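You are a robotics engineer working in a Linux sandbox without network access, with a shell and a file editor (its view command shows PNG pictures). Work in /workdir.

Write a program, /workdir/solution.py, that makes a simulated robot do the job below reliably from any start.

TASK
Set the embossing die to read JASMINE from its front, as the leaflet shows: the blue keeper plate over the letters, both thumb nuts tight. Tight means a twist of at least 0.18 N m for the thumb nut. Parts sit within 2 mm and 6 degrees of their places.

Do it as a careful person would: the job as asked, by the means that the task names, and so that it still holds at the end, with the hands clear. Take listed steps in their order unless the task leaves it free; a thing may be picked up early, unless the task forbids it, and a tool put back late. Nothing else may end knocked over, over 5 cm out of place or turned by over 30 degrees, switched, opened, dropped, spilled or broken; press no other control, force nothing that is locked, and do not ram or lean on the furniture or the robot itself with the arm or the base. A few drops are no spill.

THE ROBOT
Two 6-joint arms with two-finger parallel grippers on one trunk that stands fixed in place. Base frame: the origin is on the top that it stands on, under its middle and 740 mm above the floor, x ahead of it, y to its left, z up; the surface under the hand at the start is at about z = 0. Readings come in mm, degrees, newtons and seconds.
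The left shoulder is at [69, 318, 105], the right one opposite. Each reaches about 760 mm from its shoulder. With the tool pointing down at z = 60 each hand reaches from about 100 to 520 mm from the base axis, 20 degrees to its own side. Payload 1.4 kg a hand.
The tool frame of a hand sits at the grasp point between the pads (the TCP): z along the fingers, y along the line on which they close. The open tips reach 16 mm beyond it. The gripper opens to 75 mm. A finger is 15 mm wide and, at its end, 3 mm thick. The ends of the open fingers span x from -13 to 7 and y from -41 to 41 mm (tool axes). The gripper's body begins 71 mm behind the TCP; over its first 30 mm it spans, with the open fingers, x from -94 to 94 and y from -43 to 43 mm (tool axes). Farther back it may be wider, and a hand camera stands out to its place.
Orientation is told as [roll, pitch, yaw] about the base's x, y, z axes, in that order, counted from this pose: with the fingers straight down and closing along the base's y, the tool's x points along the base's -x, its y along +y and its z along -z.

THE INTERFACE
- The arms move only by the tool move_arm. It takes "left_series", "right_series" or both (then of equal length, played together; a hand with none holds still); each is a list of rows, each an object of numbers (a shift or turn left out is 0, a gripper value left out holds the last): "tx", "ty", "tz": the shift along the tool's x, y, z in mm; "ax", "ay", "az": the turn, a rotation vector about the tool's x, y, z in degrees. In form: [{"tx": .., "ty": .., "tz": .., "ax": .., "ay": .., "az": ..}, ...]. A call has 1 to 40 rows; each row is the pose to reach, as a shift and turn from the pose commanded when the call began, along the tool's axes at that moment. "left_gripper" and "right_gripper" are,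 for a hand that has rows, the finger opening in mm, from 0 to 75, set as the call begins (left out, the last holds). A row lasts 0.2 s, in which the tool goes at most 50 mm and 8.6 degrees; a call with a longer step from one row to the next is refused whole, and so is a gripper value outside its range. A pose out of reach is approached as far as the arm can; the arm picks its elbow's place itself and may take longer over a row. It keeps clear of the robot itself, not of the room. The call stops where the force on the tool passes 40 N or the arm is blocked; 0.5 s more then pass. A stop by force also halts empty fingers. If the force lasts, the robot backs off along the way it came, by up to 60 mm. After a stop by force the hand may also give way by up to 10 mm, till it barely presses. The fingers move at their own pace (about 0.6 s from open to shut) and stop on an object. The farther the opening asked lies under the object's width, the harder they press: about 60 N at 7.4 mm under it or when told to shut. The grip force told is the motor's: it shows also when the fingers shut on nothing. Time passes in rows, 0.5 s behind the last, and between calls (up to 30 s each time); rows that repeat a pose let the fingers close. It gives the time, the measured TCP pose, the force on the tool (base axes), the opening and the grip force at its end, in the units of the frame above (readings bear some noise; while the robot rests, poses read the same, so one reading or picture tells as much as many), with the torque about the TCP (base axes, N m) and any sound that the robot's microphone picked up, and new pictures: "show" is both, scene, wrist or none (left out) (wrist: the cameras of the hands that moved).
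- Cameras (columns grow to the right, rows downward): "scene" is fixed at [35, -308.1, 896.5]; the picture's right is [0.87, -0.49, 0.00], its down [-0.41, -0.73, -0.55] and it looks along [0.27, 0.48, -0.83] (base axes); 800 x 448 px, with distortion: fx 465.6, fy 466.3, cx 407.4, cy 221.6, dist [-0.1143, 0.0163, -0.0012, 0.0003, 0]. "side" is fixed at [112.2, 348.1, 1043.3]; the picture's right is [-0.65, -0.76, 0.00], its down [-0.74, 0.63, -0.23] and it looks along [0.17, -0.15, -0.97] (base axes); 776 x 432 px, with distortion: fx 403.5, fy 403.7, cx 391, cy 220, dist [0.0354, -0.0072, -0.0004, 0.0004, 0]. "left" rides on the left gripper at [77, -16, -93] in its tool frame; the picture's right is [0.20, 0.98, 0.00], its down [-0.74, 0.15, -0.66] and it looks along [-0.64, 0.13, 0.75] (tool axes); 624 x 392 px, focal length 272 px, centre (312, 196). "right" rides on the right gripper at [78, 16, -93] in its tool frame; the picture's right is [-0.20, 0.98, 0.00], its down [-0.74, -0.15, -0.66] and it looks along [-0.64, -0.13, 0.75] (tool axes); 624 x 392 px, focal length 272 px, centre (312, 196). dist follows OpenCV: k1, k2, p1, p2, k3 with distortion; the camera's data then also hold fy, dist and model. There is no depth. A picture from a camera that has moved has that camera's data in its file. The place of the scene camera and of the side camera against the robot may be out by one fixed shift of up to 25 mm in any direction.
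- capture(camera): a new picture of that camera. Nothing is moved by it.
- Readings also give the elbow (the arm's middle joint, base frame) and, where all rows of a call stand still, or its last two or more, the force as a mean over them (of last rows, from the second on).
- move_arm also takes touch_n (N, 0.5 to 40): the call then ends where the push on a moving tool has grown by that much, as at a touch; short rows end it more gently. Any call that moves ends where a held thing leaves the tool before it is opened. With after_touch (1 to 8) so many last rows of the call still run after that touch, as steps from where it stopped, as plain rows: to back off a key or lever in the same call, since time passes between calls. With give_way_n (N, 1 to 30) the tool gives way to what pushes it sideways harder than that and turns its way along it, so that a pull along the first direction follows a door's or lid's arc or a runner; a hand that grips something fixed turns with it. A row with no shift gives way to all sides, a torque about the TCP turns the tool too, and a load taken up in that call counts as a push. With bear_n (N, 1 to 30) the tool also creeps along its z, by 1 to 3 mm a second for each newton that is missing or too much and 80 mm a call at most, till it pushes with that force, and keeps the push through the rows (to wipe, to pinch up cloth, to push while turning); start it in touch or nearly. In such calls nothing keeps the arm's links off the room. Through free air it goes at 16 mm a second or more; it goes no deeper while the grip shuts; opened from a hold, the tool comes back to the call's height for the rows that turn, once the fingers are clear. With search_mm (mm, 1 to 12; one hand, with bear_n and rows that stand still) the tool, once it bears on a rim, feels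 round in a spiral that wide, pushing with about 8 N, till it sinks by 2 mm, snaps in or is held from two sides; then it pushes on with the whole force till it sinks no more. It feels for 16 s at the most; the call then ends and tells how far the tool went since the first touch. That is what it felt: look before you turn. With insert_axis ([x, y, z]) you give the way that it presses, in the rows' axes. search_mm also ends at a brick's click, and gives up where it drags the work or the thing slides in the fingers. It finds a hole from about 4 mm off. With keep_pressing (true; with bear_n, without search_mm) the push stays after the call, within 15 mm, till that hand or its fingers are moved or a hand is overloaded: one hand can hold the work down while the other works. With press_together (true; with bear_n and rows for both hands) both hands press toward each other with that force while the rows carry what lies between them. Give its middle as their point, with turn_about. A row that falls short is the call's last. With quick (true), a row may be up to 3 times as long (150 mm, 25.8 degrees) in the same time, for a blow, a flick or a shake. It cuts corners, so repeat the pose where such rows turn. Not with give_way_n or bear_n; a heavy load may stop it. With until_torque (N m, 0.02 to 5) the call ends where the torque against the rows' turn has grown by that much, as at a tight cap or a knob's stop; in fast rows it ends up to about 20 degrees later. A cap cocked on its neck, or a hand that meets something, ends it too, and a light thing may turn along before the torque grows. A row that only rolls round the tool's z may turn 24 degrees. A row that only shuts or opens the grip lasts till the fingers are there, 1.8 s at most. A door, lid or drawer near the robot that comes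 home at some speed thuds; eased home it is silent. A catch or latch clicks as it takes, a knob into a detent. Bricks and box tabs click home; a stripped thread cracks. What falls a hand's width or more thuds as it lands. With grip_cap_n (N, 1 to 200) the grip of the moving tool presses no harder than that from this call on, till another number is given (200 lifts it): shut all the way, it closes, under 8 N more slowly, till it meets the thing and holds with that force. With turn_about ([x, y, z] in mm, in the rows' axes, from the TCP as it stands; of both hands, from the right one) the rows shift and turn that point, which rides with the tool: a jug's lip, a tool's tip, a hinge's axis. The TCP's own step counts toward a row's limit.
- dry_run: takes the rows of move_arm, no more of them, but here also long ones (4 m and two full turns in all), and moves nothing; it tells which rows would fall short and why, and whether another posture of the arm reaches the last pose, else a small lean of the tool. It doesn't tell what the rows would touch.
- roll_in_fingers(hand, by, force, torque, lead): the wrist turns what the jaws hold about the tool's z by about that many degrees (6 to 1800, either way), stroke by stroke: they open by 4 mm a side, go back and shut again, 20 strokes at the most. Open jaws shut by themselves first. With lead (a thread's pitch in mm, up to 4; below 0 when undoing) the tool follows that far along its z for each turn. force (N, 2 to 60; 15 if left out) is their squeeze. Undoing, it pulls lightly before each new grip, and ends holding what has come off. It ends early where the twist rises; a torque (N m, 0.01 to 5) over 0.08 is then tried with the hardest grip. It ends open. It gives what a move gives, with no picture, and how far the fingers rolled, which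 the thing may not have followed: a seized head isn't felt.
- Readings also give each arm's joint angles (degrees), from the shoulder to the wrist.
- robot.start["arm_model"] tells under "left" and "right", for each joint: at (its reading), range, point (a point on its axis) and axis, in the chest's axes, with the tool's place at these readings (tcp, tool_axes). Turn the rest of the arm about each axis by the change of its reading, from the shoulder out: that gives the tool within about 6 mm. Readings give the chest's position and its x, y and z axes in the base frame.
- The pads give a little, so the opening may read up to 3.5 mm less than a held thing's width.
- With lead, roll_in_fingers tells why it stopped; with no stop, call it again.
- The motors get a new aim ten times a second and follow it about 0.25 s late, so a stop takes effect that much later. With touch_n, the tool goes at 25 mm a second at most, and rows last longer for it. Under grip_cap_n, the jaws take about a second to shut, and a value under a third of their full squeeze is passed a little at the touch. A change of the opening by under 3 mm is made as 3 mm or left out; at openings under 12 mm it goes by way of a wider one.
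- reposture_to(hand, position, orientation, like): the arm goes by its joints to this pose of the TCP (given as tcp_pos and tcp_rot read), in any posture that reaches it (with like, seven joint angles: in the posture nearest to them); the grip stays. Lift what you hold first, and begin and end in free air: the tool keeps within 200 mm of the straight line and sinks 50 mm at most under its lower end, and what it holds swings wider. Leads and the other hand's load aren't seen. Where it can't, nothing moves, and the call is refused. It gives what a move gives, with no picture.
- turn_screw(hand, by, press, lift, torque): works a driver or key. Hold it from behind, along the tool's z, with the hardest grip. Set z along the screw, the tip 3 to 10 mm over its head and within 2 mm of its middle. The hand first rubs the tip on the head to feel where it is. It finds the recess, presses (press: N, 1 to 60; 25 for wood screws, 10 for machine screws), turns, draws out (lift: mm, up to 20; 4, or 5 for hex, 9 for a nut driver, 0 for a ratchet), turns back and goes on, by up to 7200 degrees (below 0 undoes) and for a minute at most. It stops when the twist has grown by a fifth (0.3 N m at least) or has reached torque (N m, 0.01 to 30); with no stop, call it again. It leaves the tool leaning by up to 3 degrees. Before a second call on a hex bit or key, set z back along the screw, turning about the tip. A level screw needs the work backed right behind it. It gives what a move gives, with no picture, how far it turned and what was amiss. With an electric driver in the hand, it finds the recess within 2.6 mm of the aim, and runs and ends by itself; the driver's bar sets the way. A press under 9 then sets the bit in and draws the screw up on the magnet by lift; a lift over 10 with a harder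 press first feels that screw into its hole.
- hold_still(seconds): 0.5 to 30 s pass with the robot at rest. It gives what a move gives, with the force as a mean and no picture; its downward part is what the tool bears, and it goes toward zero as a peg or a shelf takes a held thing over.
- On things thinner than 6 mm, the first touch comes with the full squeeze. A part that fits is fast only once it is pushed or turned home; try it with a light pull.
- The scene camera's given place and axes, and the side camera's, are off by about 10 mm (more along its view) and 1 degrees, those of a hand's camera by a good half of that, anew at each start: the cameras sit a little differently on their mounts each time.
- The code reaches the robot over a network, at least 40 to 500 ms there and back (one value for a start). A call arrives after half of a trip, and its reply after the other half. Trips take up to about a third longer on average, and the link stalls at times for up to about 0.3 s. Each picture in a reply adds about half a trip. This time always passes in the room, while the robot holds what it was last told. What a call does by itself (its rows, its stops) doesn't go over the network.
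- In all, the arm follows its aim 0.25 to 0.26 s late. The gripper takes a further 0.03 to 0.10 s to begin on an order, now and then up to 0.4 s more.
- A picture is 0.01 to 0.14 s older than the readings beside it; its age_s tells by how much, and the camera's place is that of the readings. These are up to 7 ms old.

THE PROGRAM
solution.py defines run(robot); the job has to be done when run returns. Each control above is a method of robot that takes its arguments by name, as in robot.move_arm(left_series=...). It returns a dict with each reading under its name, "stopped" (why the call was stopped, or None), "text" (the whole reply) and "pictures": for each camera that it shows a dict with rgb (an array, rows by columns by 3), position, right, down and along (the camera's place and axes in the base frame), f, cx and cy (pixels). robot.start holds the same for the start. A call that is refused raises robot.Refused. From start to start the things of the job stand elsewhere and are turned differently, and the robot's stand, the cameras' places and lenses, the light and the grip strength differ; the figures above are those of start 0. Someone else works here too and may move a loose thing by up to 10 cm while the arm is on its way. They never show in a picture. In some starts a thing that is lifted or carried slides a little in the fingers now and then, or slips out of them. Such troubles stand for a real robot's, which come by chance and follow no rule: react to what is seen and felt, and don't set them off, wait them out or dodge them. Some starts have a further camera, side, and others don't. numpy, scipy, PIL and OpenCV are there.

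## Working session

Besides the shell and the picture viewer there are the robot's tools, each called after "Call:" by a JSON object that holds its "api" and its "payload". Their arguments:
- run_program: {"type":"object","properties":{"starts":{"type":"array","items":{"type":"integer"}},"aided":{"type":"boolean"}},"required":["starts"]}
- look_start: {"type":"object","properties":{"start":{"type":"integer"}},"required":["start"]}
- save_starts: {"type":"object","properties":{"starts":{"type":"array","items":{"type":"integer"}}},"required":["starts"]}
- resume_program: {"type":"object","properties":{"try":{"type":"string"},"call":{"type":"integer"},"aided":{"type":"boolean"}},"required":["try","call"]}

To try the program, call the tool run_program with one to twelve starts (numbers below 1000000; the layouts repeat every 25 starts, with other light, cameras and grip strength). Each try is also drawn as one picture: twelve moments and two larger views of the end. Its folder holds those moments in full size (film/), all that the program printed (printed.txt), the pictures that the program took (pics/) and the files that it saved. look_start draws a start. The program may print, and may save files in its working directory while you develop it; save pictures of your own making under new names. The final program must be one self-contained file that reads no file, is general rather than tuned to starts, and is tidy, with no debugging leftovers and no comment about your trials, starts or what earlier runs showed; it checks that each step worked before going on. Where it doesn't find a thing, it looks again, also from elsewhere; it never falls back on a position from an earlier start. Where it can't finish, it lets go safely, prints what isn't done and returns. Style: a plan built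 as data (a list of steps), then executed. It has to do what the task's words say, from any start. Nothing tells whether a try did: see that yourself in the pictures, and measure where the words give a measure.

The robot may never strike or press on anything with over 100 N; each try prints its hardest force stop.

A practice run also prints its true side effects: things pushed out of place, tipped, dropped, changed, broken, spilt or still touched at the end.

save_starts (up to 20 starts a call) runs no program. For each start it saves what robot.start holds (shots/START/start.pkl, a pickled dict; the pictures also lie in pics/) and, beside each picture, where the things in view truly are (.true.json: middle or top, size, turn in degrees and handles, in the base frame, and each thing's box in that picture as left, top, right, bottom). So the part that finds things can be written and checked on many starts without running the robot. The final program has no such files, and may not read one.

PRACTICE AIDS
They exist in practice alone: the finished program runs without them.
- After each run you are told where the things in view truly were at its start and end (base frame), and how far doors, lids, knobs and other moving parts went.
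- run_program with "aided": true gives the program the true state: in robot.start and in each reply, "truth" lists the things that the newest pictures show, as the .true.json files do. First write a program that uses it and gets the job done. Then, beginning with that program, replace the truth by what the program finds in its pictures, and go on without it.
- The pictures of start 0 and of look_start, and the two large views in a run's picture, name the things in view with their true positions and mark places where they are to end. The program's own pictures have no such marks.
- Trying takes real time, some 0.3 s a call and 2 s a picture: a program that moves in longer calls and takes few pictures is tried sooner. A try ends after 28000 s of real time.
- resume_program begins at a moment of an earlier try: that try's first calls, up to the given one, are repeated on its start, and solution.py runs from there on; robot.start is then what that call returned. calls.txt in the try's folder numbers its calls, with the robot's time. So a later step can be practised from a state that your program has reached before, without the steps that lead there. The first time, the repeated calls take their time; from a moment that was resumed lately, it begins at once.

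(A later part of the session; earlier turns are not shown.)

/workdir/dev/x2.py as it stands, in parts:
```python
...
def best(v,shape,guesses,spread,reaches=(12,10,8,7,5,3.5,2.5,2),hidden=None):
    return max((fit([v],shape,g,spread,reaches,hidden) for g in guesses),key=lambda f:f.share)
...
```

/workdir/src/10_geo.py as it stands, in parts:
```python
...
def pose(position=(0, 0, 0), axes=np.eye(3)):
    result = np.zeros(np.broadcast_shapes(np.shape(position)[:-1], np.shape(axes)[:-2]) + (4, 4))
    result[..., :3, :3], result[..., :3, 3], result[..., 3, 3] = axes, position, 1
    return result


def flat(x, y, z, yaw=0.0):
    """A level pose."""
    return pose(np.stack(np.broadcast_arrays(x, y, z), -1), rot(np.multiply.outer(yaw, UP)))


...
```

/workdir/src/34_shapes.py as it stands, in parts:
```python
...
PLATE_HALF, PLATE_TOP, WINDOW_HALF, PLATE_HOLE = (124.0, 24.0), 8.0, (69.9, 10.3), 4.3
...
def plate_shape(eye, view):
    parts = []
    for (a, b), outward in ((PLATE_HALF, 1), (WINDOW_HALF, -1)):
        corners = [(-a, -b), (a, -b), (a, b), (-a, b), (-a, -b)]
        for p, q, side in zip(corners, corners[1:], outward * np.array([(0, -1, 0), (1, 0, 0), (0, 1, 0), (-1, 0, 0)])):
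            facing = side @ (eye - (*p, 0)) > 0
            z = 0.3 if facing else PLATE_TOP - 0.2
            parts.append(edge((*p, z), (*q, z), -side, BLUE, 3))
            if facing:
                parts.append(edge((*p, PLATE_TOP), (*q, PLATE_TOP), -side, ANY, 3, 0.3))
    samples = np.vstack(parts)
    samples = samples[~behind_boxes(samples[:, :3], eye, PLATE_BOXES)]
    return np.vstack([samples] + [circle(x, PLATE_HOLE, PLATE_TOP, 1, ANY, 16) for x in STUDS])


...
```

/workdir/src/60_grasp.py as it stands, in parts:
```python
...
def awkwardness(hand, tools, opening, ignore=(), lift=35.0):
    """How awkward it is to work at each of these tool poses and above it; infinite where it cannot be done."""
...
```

```bash
cd /workdir; cat dev/lib.py dev/dbg.py dev/x2.py dev/x3.py dev/x4.py dev/ov.py
```

```text
import glob,pickle,json,sys,time
for _f in sorted(glob.glob('/workdir/src/*.py')): exec(compile(open(_f).read(),_f,'exec'))
np.set_printoptions(precision=2,suppress=True,linewidth=170)
def truth(s):
    d={}
    for f in glob.glob(f'/workdir/shots/{s}/pics/*.true.json'):
        for t in json.load(open(f))['things']: d[(t['name'],tuple(t['centre']))]=t
    return list(d.values())
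def start(s): return pickle.load(open(f'/workdir/shots/{s}/start.pkl','rb'))
def rpy(r): return Rotation.from_euler('xyz',r,degrees=True).as_matrix()@TOOL_DOWN
def tcp(res,h): return pose(res[h+'_tcp_pos'],rpy(res[h+'_tcp_rot']))
def nominal(h):
    s=1 if h=='left' else -1
    R=np.array([[0.2036*s,0.979,0],[-0.7388,0.1536*s,-0.6563],[-0.6425,0.1338*s,0.7545]]).T
    return pose((77.5,-16*s,-92.8),Rotation.from_matrix(R).as_matrix())
def load(r): return pickle.load(open(f'/workdir/runs/{r}/log.pkl','rb'))
def draw(v,items,sc=1.5,gam=.7,box=None):
    x0,y0,x1,y1=box or (0,0,v.rgb.shape[1],v.rgb.shape[0])
    im=v.rgb*(.6+.4*v.clear[...,None])
    im=(255*(cv2.resize(im[y0:y1,x0:x1,::-1],None,fx=sc,fy=sc,interpolation=cv2.INTER_CUBIC).clip(0,255)/255)**gam).astype(np.uint8)
    for k,(shape,P) in enumerate(items):
        S=shape(apply(inverse(P),v.camera[:3,3]),v)
        for u in v.project(apply(P,S[:,:3])): 
            u=np.rint(((u-(x0,y0))+.5)*sc-.5).astype(int)
            if 0<=u[0]<im.shape[1]-1 and 0<=u[1]<im.shape[0]-1: im[u[1]:u[1]+1+(sc>=2),u[0]:u[0]+1+(sc>=2)]=[(0,0,255),(0,255,0),(255,0,255)][k%3]
    return im
def sheet(ims,cols,name='/workdir/dev/m.png'):
    h=max(i.shape[0] for i in ims);w=max(i.shape[1] for i in ims)
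    ims=[np.pad(i,((0,h-i.shape[0]),(0,w-i.shape[1]),(0,0))) for i in ims]
    while len(ims)%cols:ims.append(ims[0]*0)
    cv2.imwrite(name,np.vstack([np.hstack(ims[i:i+cols]) for i in range(0,len(ims),cols)]))
def plot(series,xr,yr,size=(260,200),title=''):
    im=np.full((size[1],size[0],3),255,np.uint8);f=lambda x,y:(int((x-xr[0])/(xr[1]-xr[0])*size[0]),int((yr[1]-y)/(yr[1]-yr[0])*size[1]))
    cv2.line(im,f(xr[0],0),f(xr[1],0),(180,)*3);cv2.line(im,f(0,yr[0]),f(0,yr[1]),(180,)*3);cv2.rectangle(im,(0,0),(size[0]-1,size[1]-1),(0,0,0))
    for k,(xs,ys) in enumerate(series):
        for x,y in zip(xs,ys):cv2.circle(im,f(x,y),2,[(255,0,0),(0,0,255),(0,150,0),(0,0,0)][k%4],-1)
    cv2.putText(im,title,(3,12),0,.4,(0,0,0));return im
# dev-only hooks: log calls, fits and overlays into the run folder
import lib,os
from lib import *
OUT=open('out.txt','w');LOG=[];T0=time.time()
def say(*a): print(f'[{NOW[0]}|{NOW[1]:.0f}s]',*a,file=OUT,flush=True)
NOW=[0,0.];TRUTH={}
class Spy:
    def __init__(s,r):s.r=r;s.start=r.start;s.Refused=r.Refused;s.keep(r.start)
    def keep(s,res):
        for t in res.get('truth') or []:
            k=t['name'] if 'nut' not in t['name'] else None
            if k:TRUTH[k]=t
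        if res.get('truth'):TRUTH['nuts']=[t for t in res['truth'] if 'nut' in t['name']]
    def __getattr__(s,n):
        f=getattr(s.r,n)
        def g(**kw):
            res=f(**kw);NOW[0]+=1;NOW[1]=res.get('t',NOW[1]);s.keep(res)
            if res.get('stopped'):say('STOPPED',n,res['stopped'])
            LOG.append((NOW[0],n,{k:v for k,v in kw.items() if 'series' not in k},{k:v for k,v in res.items() if k not in('pictures','truth')}))
            return res
        return g
def overlay(tag,v,items,sc=2,box=None):
    os.makedirs('ov',exist_ok=True);cv2.imwrite(f'ov/{NOW[0]:04d}_{tag}.jpg',draw(v,items,sc,.6,box),[1,88])
def tt(name):
    t=TRUTH.get(name);return t and (t['centre'],t['yaw'],t['tilt'],t['foot_top_z'])
def extra(res): return ' | '.join(l for l in res['text'].split('\n') if l and not l.startswith(('left_','right_','chest','t:')))[:400]
def save(): pickle.dump(LOG,open('log.pkl','wb'));say('real',time.time()-T0,'cpu',time.process_time())
STATE=[]
_note=lib.Hand.note
def note(s,reply):
    _note(s,reply);STATE.append((NOW[0],s.side,s.command,s.reading,s.anchored,reply.get(s.side+'_mean force'),s.force,s.torque,s.width))
lib.Hand.note=note
def save(): pickle.dump((LOG,STATE),open('log.pkl','wb'));say('real',time.time()-T0,'cpu',time.process_time())
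class _P(pickle.Pickler):
    def persistent_id(s,o): return 'robot' if isinstance(o,Spy) else None
def checkpoint(w,name):
    with open(f'ck_{name}_{NOW[0]}.pkl','wb') as f:_P(f).dump((w,NOW[0],TRUTH))
def restore(robot,path):
    spy=Spy(robot)
    class U(pickle.Unpickler):
        def persistent_load(s,i):return spy
    w,NOW[0],t=U(open(glob.glob('/workdir/runs/'+path)[0],'rb')).load();TRUTH.update(t);return w
from dbg import *
def upright(yaw,tilt): return rot((0,0,yaw))@rot((0,-tilt,0))@TOOL_DOWN
def best(v,shape,guesses,spread,reaches=(12,10,8,7,5,3.5,2.5,2),hidden=None):
    return max((fit([v],shape,g,spread,reaches,hidden) for g in guesses),key=lambda f:f.share)
class W:
    def __init__(s,robot,die):
        s.r=Spy(robot);s.things=[Thing('pole',pose())];s.die=Thing('die',die);s.things.append(s.die);s.blocks={}
        for t in robot.start['truth']:
            n=t['name'];x,y,_=t['centre'];P=flat(x,y,t['foot_top_z'][0],t['yaw'])
            k={'letter tray':'tray','plate rest':'rest','keeper plate':'plate','thumb nut':'nut','leaflet':'leaflet'}.get(n,'block')
            if k=='leaflet':P=flat(x,y,133,t['yaw'])@pose((0,-31,0),rot((-26,0,0)))
            th=Thing(k,P,10 if k=='leaflet' else 0,n[7].upper() if k=='block' else None);s.things.append(th)
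            if k=='block':s.blocks[th.letter]=th
        s.hands=[Hand(s.r,h,s.things) for h in SIDES];s.L,s.R=s.hands;s.L.other,s.R.other=s.R,s.L;s.cal=Calibration(s.hands)
    def kind(s,k):return [t for t in s.things if t.kind==k]
    def hidden(s,*but):
        def f(p,eye):
            o=np.zeros(len(p),bool)
            for t in s.things:
                if t not in but and t.kind in('block','nut','plate') and norm(t.pose[:3,3]-eye)<400:o|=t.hides(p,eye)
            return o
        return f
    def prep(s,h,yaw,tilt=0,at=(0,0)):
        vs=[]
        for w in(75,16):
            h.travel(pose(s.die.pose[:3,3]+(*at,130),upright(yaw,tilt)),opening=w);h.grip(w);v=h.look();v.clear[:]=1;vs.append(v)
        h.mount,sh=find_mount(vs,h.told_mount);say('mount',sh,gap(h.told_mount,h.mount))
        for dy,up,t in((0,130,0),(25,80,15),(-25,60,5),(0,50,25)):
            T=pose(s.die.pose[:3,3]+(*at,up),upright(yaw+dy,tilt+t))
            if h.leeway(h.aim(T))<1:continue
            h.travel(T,opening=75);s.see_die(h,wide=True)
    def see_die(s,h,wide=False,v=None):
        v=v or h.look();P=s.die.pose
        if wide:
            c=search(v,PATTERNS['die'],P[:2,3],40,2,yaw_of(P)+np.arange(-6,7,2))[0]
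            f=best(v,die_shape,[flat(c[1],c[2],23+dz,c[3])@pose((dx,0,0)) for dx in(0,-8,8,-20,20) for dz in(0,-8,8)],(15,15,15,4,4,4))
        else:f=fit([v],die_shape,P,(3,3,3,1,1,1),(7,5,3.5,2.5,2),s.hidden())
        say('die',f'{f.share:.2f} {f.count}',gap(P,f.pose));overlay('die',v,[(die_shape,f.pose)])
        rel=inverse(h.tool)@f.pose
        if f.share>.55:s.cal.add(h,f,DIE_TOP,True);s.die.pose=flat(*s.cal.die[:2],DIE_TOP,s.cal.die[2])
        return h.tool@rel
    def see_block(s,h,b):
        v=h.look();pts=patch(7,8,0,step=1.);d=stroke_distance(b.letter,pts);z=b.pose[2,3]+LETTER_TOP
        c=search(v,[('ink',1,pts[d<1]+z*UP),('ink',-1,pts[d>2]+z*UP)],b.pose[:2,3],15,.7,yaw_of(b.pose)+np.array([-4,0,4]))[0]
        f=best(v,block_shape(b.letter),[flat(c[1],c[2],b.pose[2,3],c[3])],(4,4,4,1,1,4),(6,5,3.5,2.5,2),s.hidden(b))
        say('block',b.letter,f'{c[0]:.2f} {f.share:.2f} {f.count}',gap(b.pose,f.pose));overlay('blk',v,[(block_shape(b.letter),f.pose)]);return f.pose
    def in_hand(s,h,v,shape):
        A=np.kron(np.eye(2),h.tool[:3,:3]);pr=A@np.diag(1/np.array([2,.6,2,.7,3,.7])**2)@A.T
        f=fit([v],shape,h.tool@h.hold,pr,(6,5,3.5,2.5,2));new=inverse(h.tool)@f.pose
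        say('held',f'{f.share:.2f} {f.count}',gap(h.hold,new));overlay('held',v,[(shape,f.pose)],4,(200,100,440,300));h.hold=new;h.load.pose=f.pose
    def pick_block(s,h,b,tilt,flip=0):
        ax=upright(flip,tilt);G=pose(np.array([0,0,14.5])-ax@(-2 if tilt<10 else 0,0,16.3),ax)
        h.travel(shifted(b.pose@G,40*UP),opening=36);P=s.see_block(h,b)
        h.glide(P@G);h.settle(P@G);say('at grasp',gap(P@G,h.tool));P=s.see_block(h,b)
        h.grip(0);say('width',h.width,h.reply[h.side+'_grip_force']);h.load,h.hold=b,inverse(h.tool)@P;h.hold[1,3]=0
        h.glide(shifted(h.tool,40*UP));s.in_hand(h,h.look(),block_shape(b.letter,ANY));say(tt(f'letter {b.letter.lower()} block'),b.pose[:3,3]+15*b.pose[:3,2])
def run(robot):
    w=W(robot,flat(312,128,23,-90));h=w.L
    try:
        w.prep(h,-20);w.prep(h,-80)
        for k,(L,mode) in enumerate(zip('ENIMSAJ',('plain','search','search','plain','off2','off3','plain'))):
            b=w.blocks[L];tilt=15;w.pick_block(h,b,tilt,0)
            seat=pose((POCKETS[6-k],0,-POCKET_DEPTH));D=w.die.pose
            h.travel(shifted(D@seat@inverse(h.hold),35*UP))
            for up in(18,15):
                v=h.look();w.in_hand(h,v,block_shape(L,ANY));D=w.see_die(h,v=v);T=shifted(D@seat@inverse(h.hold),up*UP)
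                if mode[:3]=='off':T=shifted(T,np.array([.8,.6,0])*int(mode[3]))
                say('miss',gap(h.tool,T));h.glide(T,5);h.settle(T,.6);say('settled',gap(h.tool,T))
            v=h.look();w.in_hand(h,v,block_shape(L,ANY));D=w.see_die(h,v=v)
            rel=lambda:gap(np.eye(4),inverse(D@seat)@h.tool@h.hold)
            say(mode,'before',rel(),h.force)
            if mode=='plain':h.glide(shifted(h.tool,-19*UP),2.5)
            else:
                h.play([h.command]*2,may_stop=True,bear_n=8,search_mm=4,insert_axis=(h.reading[:3,:3].T@-UP).tolist());say(extra(h.reply))
            say('after',rel(),h.force);v=h.look();w.in_hand(h,v,block_shape(L,ANY));D=w.see_die(h,v=v);say('seen',rel(),tt(f'letter {L.lower()} block'))
            h.grip(28);h.load=None;b.pose=w.die.pose@seat;h.glide(shifted(h.tool,45*UP));h.look();say('left',tt(f'letter {L.lower()} block'),b.pose[:3,3])
        say(h.errors)
    finally:save()
from x2 import *
def plan(w,th,dests,hands=None):
    Gs,c=grasps(th.kind);out=[]
    for h in hands or w.hands:
        a=awkwardness(h,th.pose@Gs,WIDTHS[th.kind]+16,[th]);b=awkwardness(h,np.array(dests)[:,None]@Gs,WIDTHS[th.kind]+8,[th])
        tot=c+a+b;i,j=np.unravel_index(np.argmin(tot),tot.shape);out.append((tot[i,j],h,Gs[j],i))
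    return min(out,key=lambda o:o[0])
def in_hand(w,h,v,shape,sp=(1,.5,1,.5,.5,.5)):
    A=np.kron(np.eye(2),h.tool[:3,:3]);pr=A@np.diag(1/np.array(sp)**2)@A.T
    f=fit([v],shape,h.tool@h.hold,pr,(5,3.5,2.5,2),noise=1.5);new=inverse(h.tool)@f.pose
    say('held',f'{f.share:.2f} {f.count}',gap(h.hold,new));overlay('held',v,[(shape,f.pose)],4,(200,100,440,300));h.hold=new;h.load.pose=f.pose
def run(robot):
    w=W(robot,flat(312,128,24,-90));h=w.L
    try:
        w.prep(h,-50)
        for k,(L,mode,off) in enumerate(zip('ENIMSAJ',('search','search','search','dither','dither','search','dither'),((0,0),(2,1),(-2,0),(1.5,1),(-1.5,-1),(1,-2.5),(0,0)))):
            b=w.blocks[L];seat=pose((POCKETS[6-k],0,-POCKET_DEPTH));c,_,G,_=plan(w,b,[w.die.pose@seat],[h]);say(L,'plan',c,lean_of(G)-180,yaw_of(G))
            if not np.isfinite(c):b=w.blocks[L:='O'];c,_,G,_=plan(w,b,[w.die.pose@seat],[h])
            h.travel(shifted(b.pose@G,35*UP),opening=36);P=w.see_block(h,b)
            h.glide(P@G);h.settle(P@G);say('at grasp',gap(P@G,h.tool))
            h.grip(0);say('width',h.width);h.load,h.hold=b,inverse(h.tool)@P;h.hold[1,3]=G[1,3]*0
            h.glide(shifted(h.tool,40*UP));in_hand(w,h,h.look(),block_shape(L,ANY));D=w.die.pose
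            h.travel(shifted(D@seat@inverse(h.hold),30*UP))
            v=h.look();D=w.see_die(h,v=v);T=shifted(D@seat@inverse(h.hold),14*UP+D[:3,:3]@(*off,0))
            h.glide(T,5);h.settle(T,.6);say('settled',gap(h.tool,T))
            v=h.look();D=w.see_die(h,v=v)
            rel=lambda:gap(np.eye(4),inverse(D@seat)@h.tool@h.hold)
            say(mode,off,'before',rel(),h.force)
            if mode=='dither':
                T=shifted(D@seat@inverse(h.hold),D[:3,:3]@(*off,0));Q=h.line(shifted(T,14*UP),shifted(T,-4*UP),24)[1:]
                h.play(link_poses(h.side,Q+1.5*FRICTION*((-1)**np.arange(24))[:,None]*(np.arange(24)<23)[:,None])[-1])
            else:
                h.play([h.command]*2,may_stop=True,bear_n=8,search_mm=4,insert_axis=(h.reading[:3,:3].T@-UP).tolist());say(extra(h.reply))
            say('after',rel(),h.force);v=h.look();D=w.see_die(h,v=v);say('seen',rel(),tt(f'letter {L.lower()} block'))
            if rel()[2]>5:
                h.play([h.command]*2,may_stop=True,bear_n=8,search_mm=4,insert_axis=(h.reading[:3,:3].T@-UP).tolist());say(extra(h.reply),rel())
            h.grip(26);h.load=None;b.pose=w.die.pose@seat;h.glide(shifted(h.tool,45*UP));h.look();say('left',tt(f'letter {L.lower()} block'),b.pose[:3,3])
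        say(h.errors)
    finally:save()
from x3 import *
def see(w,h,th,shape,z):
    v=h.look();P=th.pose
    if th.kind=='plate':c=search(v,PATTERNS['plate'],P[:2,3],25,2,yaw_of(P)+np.arange(-4,5,2))[0]
    else:c=search(v,PATTERNS['nut'],P[:2,3],25,1.5,[yaw_of(P)])[0]
    f=best(v,shape,[flat(c[1],c[2],z,c[3])],(6,6,2,.7,.7,3 if th.kind=='plate' else .1))
    say(th.kind,f'{c[0]:.2f} {f.share:.2f} {f.count}',gap(P,f.pose));overlay(th.kind,v,[(shape,f.pose)]);th.pose=f.pose;return f.pose
def held(w,h,v,shape,sp):
    A=np.kron(np.eye(2),h.tool[:3,:3]);pr=A@np.diag(1/np.array(sp)**2)@A.T
    f=fit([v],shape,h.tool@h.hold,pr,(14,10,8,6,5,3.5,2.5,2),noise=1);new=inverse(h.tool)@f.pose
    say('held',f'{f.share:.2f} {f.count}',gap(h.hold,new));overlay('held',v,[(shape,f.pose),(die_shape,w.die.pose)],2);h.hold=new;h.load.pose=f.pose
def run(robot):
    w=W(robot,flat(312,128,24,-90));h=w.R
    try:
        w.L.travel(pose((200,450,170),facing(45,0)))
        w.prep(h,60,10,(-20,-80))
        p=w.kind('plate')[0];c,_,G,i=plan(w,p,[w.die.pose@flat(0,0,6,0),w.die.pose@flat(0,0,6,180)],[h]);seat=flat(0,0,0,180*i);say('plan',c,lean_of(G)-180,yaw_of(G),i)
        h.travel(shifted(p.pose@G,50*UP),opening=70);P=see(w,h,p,plate_shape,14);h.glide(P@G);h.settle(P@G,1.5,2,2);P=see(w,h,p,plate_shape,14);say('at grasp',gap(P@G,h.tool),h.reply.get('right_mean force'))
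        h.grip(0);say('width',h.width);h.load,h.hold=p,between_pads(inverse(h.tool)@P,'plate')
        h.glide(shifted(h.tool,40*UP),5);held(w,h,h.look(),plate_shape,(3,1,3,1,4,1));say(tt('keeper plate'),gap(h.goal,h.tool),h.reply.get('right_mean force'),h.torque)
        D=w.die.pose;h.travel(shifted(D@seat@inverse(h.hold),50*UP));say('sag',gap(h.goal,h.tool))
        rel=lambda:gap(np.eye(4),inverse(D)@h.tool@h.hold@inverse(seat))
        def look():
            nonlocal D
            v=h.look();held(w,h,v,plate_shape,(2,1,2,1,2,1));D=w.see_die(h,v=v);say('seen',rel(),tt('keeper plate'))
        look();checkpoint(w,'hover')
        for k in range(8):
            T=shifted(D@seat@inverse(h.hold),32*UP);h.settle(T,.5,3,3);look()
            h.play([shifted(h.command,-z*UP) for z in np.linspace(2,20,9)]);say('peck',rel(),h.force)
            if rel()[2]<21:break
            look()
            h.play([shifted(h.command,z*UP) for z in (8,16,20)])
        look();h.glide(shifted(h.tool,(5-rel()[2])*UP),3);say('down',rel(),h.force);look()
        h.grip(62);h.load=None;p.pose=w.die.pose@seat;h.glide(shifted(h.tool,45*UP));h.look();say('left',tt('keeper plate'))
        checkpoint(w,'plate')
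        n=min(w.kind('nut'),key=lambda t:-t.pose[0,3]);seats=flat(106,0,8,np.arange(0,360,15))
        Gs,cs=grasps('nut');Gs=Gs[cs==0];a=awkwardness(h,n.pose@Gs,44,[n]);G=Gs[np.argmin(a)];b=awkwardness(h,shifted(w.die.pose@seats@G,18*UP),36,[n]);seat=seats[np.argmin(b)];say(a.min(),b)
        h.travel(shifted(n.pose@G,35*UP),opening=46);P=see(w,h,n,nut_shape,0);h.glide(P@G);h.settle(P@G,1.5,2,2);P=see(w,h,n,nut_shape,0)
        h.grip(0);say('width',h.width);h.load,h.hold=n,between_pads(inverse(h.tool)@P,'nut')
        h.glide(shifted(h.tool,40*UP),8);held(w,h,h.look(),nut_shape,(2,2,2,.5,.5,.1))
        h.travel(shifted(D@seat@inverse(h.hold),35*UP))
        def look():
            nonlocal D
            v=h.look();held(w,h,v,nut_shape,(1,1,1,.3,.3,.1));D=w.see_die(h,v=v);say('seen',rel(),[(t['centre'],t['yaw'],t['tilt']) for t in TRUTH['nuts']])
        look();T=shifted(D@seat@inverse(h.hold),24*UP);h.settle(T,.5,3,3);look()
        h.play([shifted(h.command,-z*UP) for z in np.linspace(2,18,9)]);say('peck',rel(),h.force);look();w.seat=seat;checkpoint(w,'nut')
    finally:save()
import sys,glob,cv2
sys.path.insert(0,'/workdir/dev')
from lib import sheet
run,cols,wd=sys.argv[1],int(sys.argv[2]),int(sys.argv[3]);ims=[]
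for p in sys.argv[4:]:
    for f in sorted(glob.glob(f'/workdir/runs/{run}/{p}' if '/' in p else f'/workdir/runs/{run}/ov/*{p}*')):
        im=cv2.imread(f);im=cv2.resize(im,(wd,int(wd*im.shape[0]/im.shape[1])),interpolation=cv2.INTER_AREA);cv2.putText(im,f.split('/')[-1][:-4],(4,14),0,.5,(0,255,255),1);ims.append(im)
sheet(ims,cols)
```

View /workdir/start0/pics/000_scene.png

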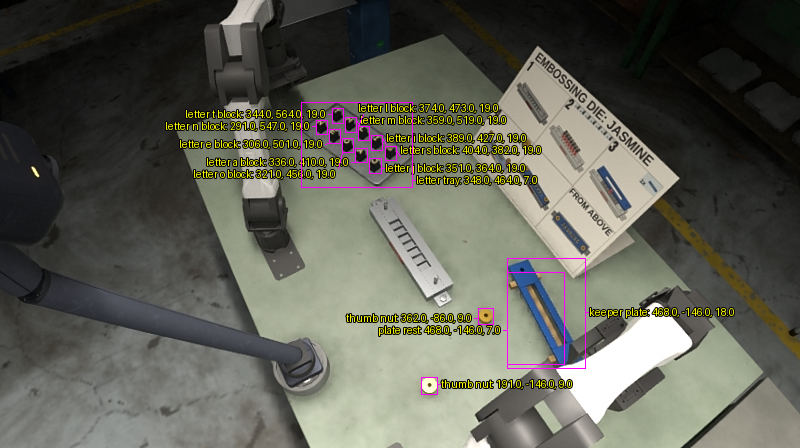

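```bash
cd /workdir; ls runs/012_start0 runs/012_start0/* | head -80; cat runs/012_start0/out.txt; nproc; free -g
```

```text
runs/012_start0/calls.txt
runs/012_start0/film.png
runs/012_start0/log.pkl
runs/012_start0/out.txt
runs/012_start0/printed.txt
runs/012_start0/solution.py

runs/012_start0:
calls.txt
film
film.png
log.pkl
out.txt
ov
pics
printed.txt
solution.py

runs/012_start0/film:
00_0s.png
01_7s.png
02_7s.png
03_13s.png
04_22s.png
05_22s.png
06_30s.png
07_30s.png
08_36s.png
09_42s.png
10_42s.png
11_46s.png

runs/012_start0/ov:
0011_die.jpg
0013_die.jpg
0015_die.jpg
0017_die.jpg
0019_plate.jpg
0023_plate.jpg
0026_held.jpg

runs/012_start0/pics:
000_left.json
000_left.png
000_right.json
000_right.png
000_scene.json
000_scene.png
000_side.json
000_side.png
007_right.json
007_right.png
010_right.json
010_right.png
013_right.json
013_right.png
015_right.json
015_right.png
018_right.json
018_right.png
020_right.json
020_right.png
023_right.json
023_right.png
028_right.json
028_right.png
032_right.json
032_right.png
[9|12s] mount 0.6851851851851852 [ 1.76 -5.53  1.38 -0.56  0.63 -1.26]
[11|14s] die 0.78 406 [-2.34 -1.23  0.71 -0.52  0.18  1.08]
[13|18s] die 0.67 377 [0.23 1.19 1.03 0.17 0.04 0.1 ]
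[15|22s] die 0.71 329 [-0.33  0.77  0.27 -0.15 -0.08 -0.2 ]
[17|26s] die 0.63 299 [-0.05  0.06 -0.38 -0.08  0.29 -0.13]
[17|26s] plan 1.3503388334651643 -15.999999999999602 5.72938564320029e-11 0
[19|31s] plate 0.61 0.62 133 [ 3.15  0.78 -2.81 -0.69  0.28  1.5 ]
[23|40s] plate 0.59 0.52 144 [-1.7  -6.28  0.32  2.81 -0.27 -0.55]
[23|40s] at grasp [ 0.99  7.35 -0.56 -2.97  0.11  0.71] [0.46, 0.37, -0.4]
[24|42s] width 47.5
[26|46s] held 0.44 115 [-0.18 -0.34 -0.06  0.27 -0.84  0.88]
[26|46s] ([463.0, -148.0, 45.0], -100.0, 2, [38.0, 51.0]) [ -4.28  -2.4  -13.19  -0.63   1.78  -0.07] [-0.54, -0.17, -3.55] [0.02 0.   0.  ]
[26|46s] real 38.928324699401855 cpu 5.503469858
2
               total        used        free      shared  buff/cache   available
Mem:               3           0           3           0           0           3
Swap:              0           0           0
```

```bash
cd /workdir; python3 dev/ov.py 012_start0 2 800 plate held 0011_die
```

```text
(no output)
```

View /workdir/dev/m.png

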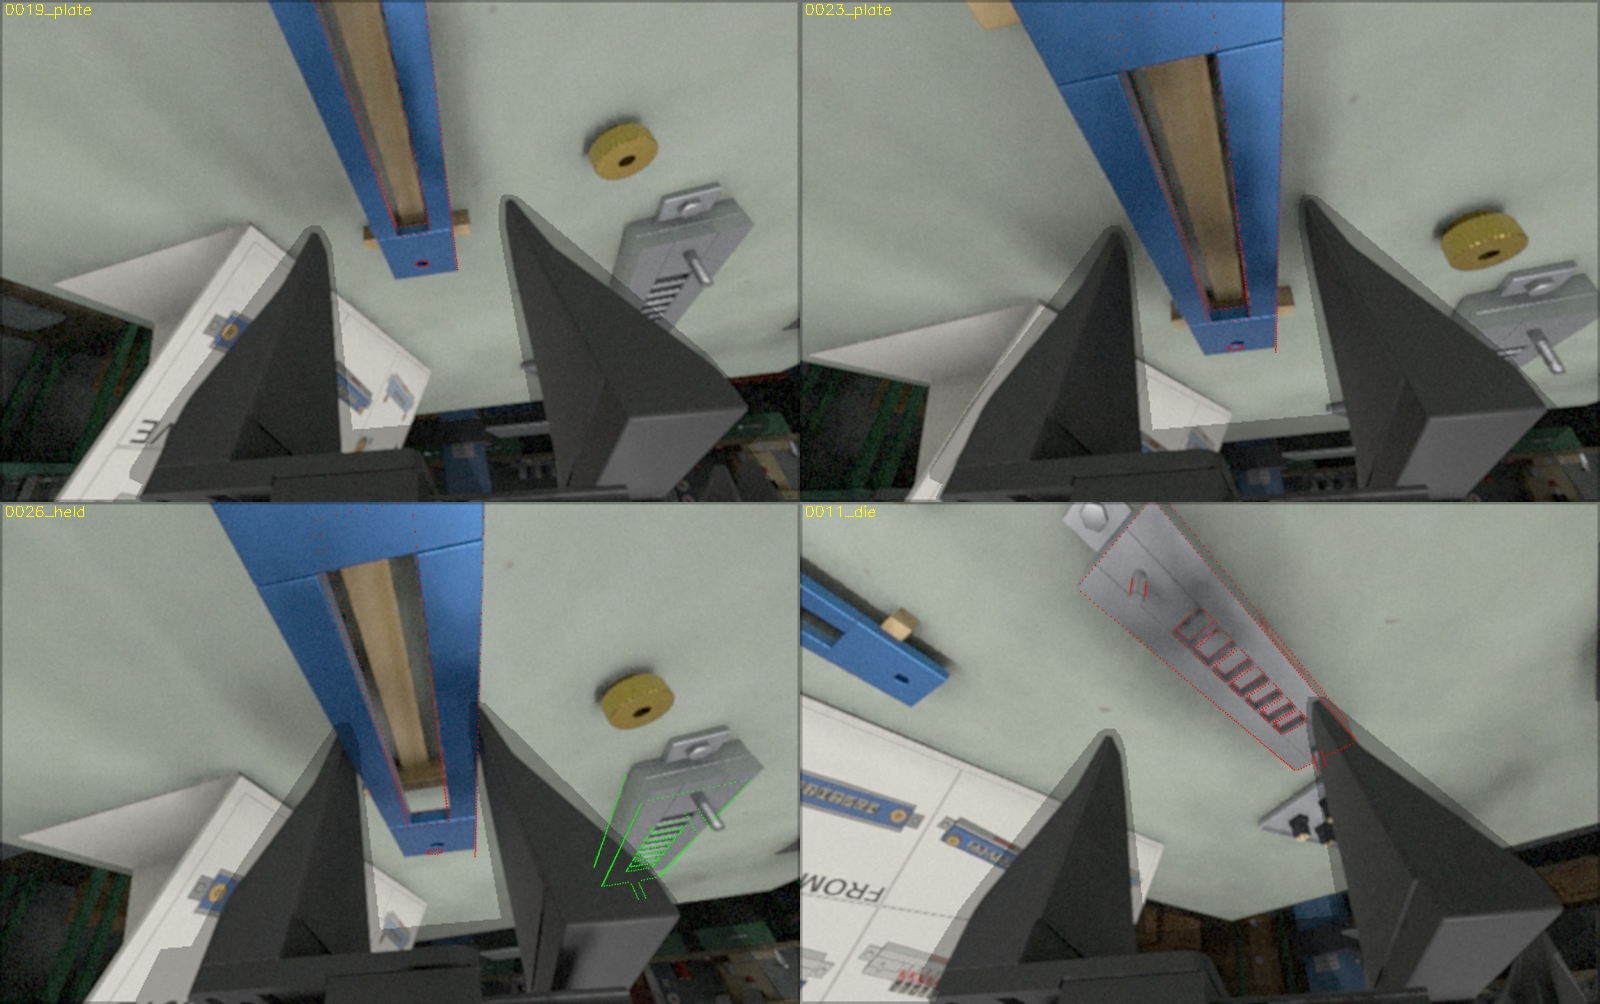

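```bash
cd /workdir; python3 - <<'E'
import re
s=open('src/34_shapes.py').read()
s=s.replace("z = 0.3 if facing else PLATE_TOP - 0.2","z = 0.3 if facing else PLATE_TOP")
open('src/34_shapes.py','w').write(s)
s=open('dev/x3.py').read()
s=s.replace("b=awkwardness(h,np.array(dests)[:,None]@Gs,WIDTHS[th.kind]+8,[th])","b=awkwardness(h,np.array(dests)[:,None]@Gs,WIDTHS[th.kind]+8,[th],60)")
open('dev/x3.py','w').write(s)
s=open('dev/x4.py').read()
s=s.replace("f=best(v,shape,[flat(c[1],c[2],z,c[3])],(6,6,2,.7,.7,3 if th.kind=='plate' else .1))","f=best(v,shape,[flat(c[1],c[2],z,c[3])@pose((dx,0,0)) for dx in ((0,-8,8) if th.kind=='plate' else (0,))],(6,6,2,.7,.7,3 if th.kind=='plate' else .1),(20,14,10,7,5,3.5,2.5,2))")
open('dev/x4.py','w').write(s)
E
cat solution.py
```

```text
import sys;sys.path.insert(0,'/workdir/dev')
from x4 import run
```

Call:
{"api": "run_program", "payload": {"starts": [0], "aided": true}}

```text
start 0: the program ran to its end; ended at 101 s after 55 calls; force stops 0; side effects: die nut is still touched; picture: runs/013_start0/film.png
truly, at the start (base frame, mm): letter j block middle [351.0, 364.0, 19.0], turned -72.0 degrees; letter a block middle [336.0, 410.0, 19.0], turned -72.0 degrees; letter s block middle [404.0, 382.0, 19.0], turned -72.0 degrees; letter m block middle [359.0, 519.0, 19.0], turned -72.0 degrees; letter i block middle [389.0, 427.0, 19.0], turned -72.0 degrees; letter n block middle [291.0, 547.0, 19.0], turned -72.0 degrees; letter e block middle [306.0, 501.0, 19.0], turned -72.0 degrees; keeper plate middle [468.0, -146.0, 18.0], turned -100.0 degrees; thumb nut middle [362.0, -86.0, 9.0], turned 113.0 degrees; thumb nut middle [191.0, -146.0, 9.0], turned 150.0 degrees; letter t block middle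 [344.0, 564.0, 19.0], turned -72.0 degrees; plate rest middle [468.0, -146.0, 7.0], turned -100.0 degrees; letter o block middle [321.0, 456.0, 19.0], turned -72.0 degrees; letter tray middle [348.0, 464.0, 7.0], turned -72.0 degrees; letter l block middle [374.0, 473.0, 19.0], turned -72.0 degrees
truly, at the end (base frame, mm): letter j block middle [351.0, 364.0, 19.0], turned -72.0 degrees; letter a block middle [336.0, 410.0, 19.0], turned -72.0 degrees; letter s block middle [404.0, 382.0, 19.0], turned -72.0 degrees; letter m block middle [359.0, 519.0, 19.0], turned -72.0 degrees; letter i block middle [389.0, 427.0, 19.0], turned -72.0 degrees; letter n block middle [291.0, 547.0, 19.0], turned -72.0 degrees; letter e block middle [306.0, 501.0, 19.0], turned -72.0 degrees; keeper plate middle [309.0, 129.0, 36.0], turned -90.0 degrees; thumb nut middle [315.0, 26.0, 67.0], turned 151.0 degrees; thumb nut middle [191.0, -146.0, 9.0], turned 150.0 degrees; letter o block middle [321.0, 456.0, 19.0], turned -72.0 degrees; letter tray middle [348.0, 464.0, 7.0], turned -72.0 degrees; letter l block middle [374.0, 473.0, 19.0], turned -72.0 degrees; letter t block middle [344.0, 564.0, 19.0], turned -72.0 degrees; plate rest middle [468.0, -146.0, 7.0], turned -100.0 degrees; leaflet middle [679.0, 97.0, 133.0], turned -91.0 degrees
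```

```bash
cd /workdir; cat runs/013_start0/out.txt; ls runs/013_start0 runs/013_start0/ov
```

```text
[9|12s] mount 0.6962962962962963 [ 1.75 -5.55  1.36 -0.56  0.64 -1.27]
[11|14s] die 0.78 405 [-2.97 -1.    1.13 -0.67 -0.1   1.16]
[13|18s] die 0.70 390 [ 0.99  0.77  0.34  0.45 -0.1   0.09]
[15|22s] die 0.74 341 [ 0.51  0.66  0.16 -0.1   0.25 -0.26]
[17|26s] die 0.70 332 [-0.7   0.53  0.02 -0.03  0.35 -0.05]
[17|26s] plan 1.4831293505504668 -23.999999999999147 5.72938564320029e-11 0
[19|31s] plate 0.59 0.64 198 [ 5.1  13.92 -4.7  -1.    1.21  1.46]
[23|40s] plate 0.53 0.75 271 [ -1.61 -12.05   1.29   0.41  -0.76   0.05]
[23|40s] at grasp [ 0.58 10.37 -2.15 -0.58  0.92 -0.3 ] [-1.9, -0.64, -0.71]
[24|41s] width 47.5
[26|45s] held 0.75 246 [ 0.16 -0.31 -0.05 -0.17 -0.01 -0.46]
[26|45s] ([463.0, -148.0, 44.0], -100.0, 2, [37.0, 51.0]) [ -4.88  -2.14 -13.37  -0.67   1.9   -0.01] [-0.05, 0.05, -2.95] [ 0.05 -0.03 -0.04]
[27|49s] sag [-0.18 -6.57 -2.11 -0.91  0.03 -0.46]
[28|50s] held 0.69 224 [-0.14 -0.01 -0.07  0.26 -0.19 -0.08]
[28|50s] die 0.00 0 [0. 0. 0. 0. 0. 0.]
[28|50s] seen [ 6.66 -0.39 48.19  0.22 -0.72 -0.49] ([308.0, 122.0, 76.0], -90.0, 1, [70.0, 82.0])
[32|60s] held 0.72 235 [ 0.07 -0.07  0.05  0.64 -0.58 -0.19]
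[32|60s] die 0.00 0 [0. 0. 0. 0. 0. 0.]
[32|60s] seen [ 1.54  0.13 29.44  0.61 -0.16 -0.18] ([308.0, 127.0, 57.0], -90.0, 1, [52.0, 62.0])
[33|62s] peck [-0.61  0.47 13.68  0.79  0.23 -0.13] [ 1.9  2.3 -1.5]
[34|63s] held 0.69 226 [-0.06  0.07 -0.01  0.22 -0.05 -0.15]
[34|63s] die 0.84 21 [ 0.64  0.02 -0.18 -0.05 -0.01 -0.19]
[34|63s] seen [-0.65 -0.23 13.79  1.04  0.34  0.11] ([309.0, 129.0, 41.0], -90.0, 1, [36.0, 45.0])
[35|66s] down [-0.03  0.88  8.49  1.02  0.35 -0.05] [-0.1 -0.8  0.9]
[36|66s] held 0.74 242 [ 0.08  0.01  0.04 -0.31  0.24  0.11]
[36|66s] die 0.73 27 [ 1.63  0.09 -0.92 -0.47  0.15 -1.18]
[36|66s] seen [ 0.1  -0.69  9.26  0.86  0.53  0.98] ([309.0, 129.0, 36.0], -90.0, 1, [32.0, 40.0])
[39|70s] left ([309.0, 129.0, 36.0], -90.0, 1, [32.0, 40.0])
[39|70s] 0.2563237128600176 [ inf 0.57 0.72 1.01 1.83  inf  inf  inf  inf  inf  inf  inf  inf 1.33 0.84 0.64 0.53  inf  inf  inf  inf  inf  inf  inf]
[41|74s] nut 1.00 0.72 56 [ 2.74  2.38 -3.51 -0.64 -0.15  0.  ]
[45|83s] nut 0.89 0.73 57 [ 0.43  0.06  0.79 -0.02 -0.36  0.  ]
[46|84s] width 27.5
[48|87s] held 0.56 27 [-0.31 -0.08  0.63 -0.    0.08  0.  ]
[50|91s] held 0.63 31 [-0.07 -0.32  0.3   0.    0.06 -0.  ]
[50|91s] die 0.54 249 [ 2.88  0.08 11.72 -0.77 -3.07  0.24]
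[50|91s] seen [ 3.34  2.83 20.97 -3.12  0.26 -2.11] [([314.0, 22.0, 77.0], 149.0, 1), ([191.0, -146.0, 9.0], 150.0, 0)]
[53|98s] held 0.71 35 [ 0.1   0.03 -0.1   0.01  0.03 -0.  ]
[53|98s] die 0.55 227 [ 2.28 -0.33  9.17 -0.85 -2.71  0.2 ]
[53|98s] seen [ 0.22  1.33 25.84  0.11 -0.06  0.06] [([314.0, 25.0, 80.0], 151.0, 2), ([191.0, -146.0, 9.0], 150.0, 0)]
[54|100s] peck [-0.95  3.35 13.68  0.45  0.45 -0.08] [1.1 2.3 0.8]
[55|101s] held 0.81 39 [ 0.26  0.12 -0.41  0.    0.02 -0.  ]
[55|101s] die 0.54 245 [ 3.21 -0.91 10.26 -0.25 -2.49 -0.13]
[55|101s] seen [-1.45  1.31 11.75  0.36 -0.21  0.29] [([315.0, 26.0, 67.0], 151.0, 2), ([191.0, -146.0, 9.0], 150.0, 0)]
[55|101s] real 93.22210264205933 cpu 6.255697905
runs/013_start0:
calls.txt
ck_hover_28.pkl
ck_nut_55.pkl
ck_plate_39.pkl
film
film.png
log.pkl
out.txt
ov
pics
printed.txt
solution.py

runs/013_start0/ov:
0011_die.jpg
0013_die.jpg
0015_die.jpg
0017_die.jpg
0019_plate.jpg
0023_plate.jpg
0026_held.jpg
0028_die.jpg
0028_held.jpg
0032_die.jpg
0032_held.jpg
0034_die.jpg
0034_held.jpg
0036_die.jpg
0036_held.jpg
0041_nut.jpg
0045_nut.jpg
0048_held.jpg
0050_die.jpg
0050_held.jpg
0053_die.jpg
0053_held.jpg
0055_die.jpg
0055_held.jpg
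```

```bash
cd /workdir; python3 dev/ov.py 013_start0 2 800 0028_held 0036_held 0050_die 0055_die 0055_held 0045_nut
```

```text
(no output)
```

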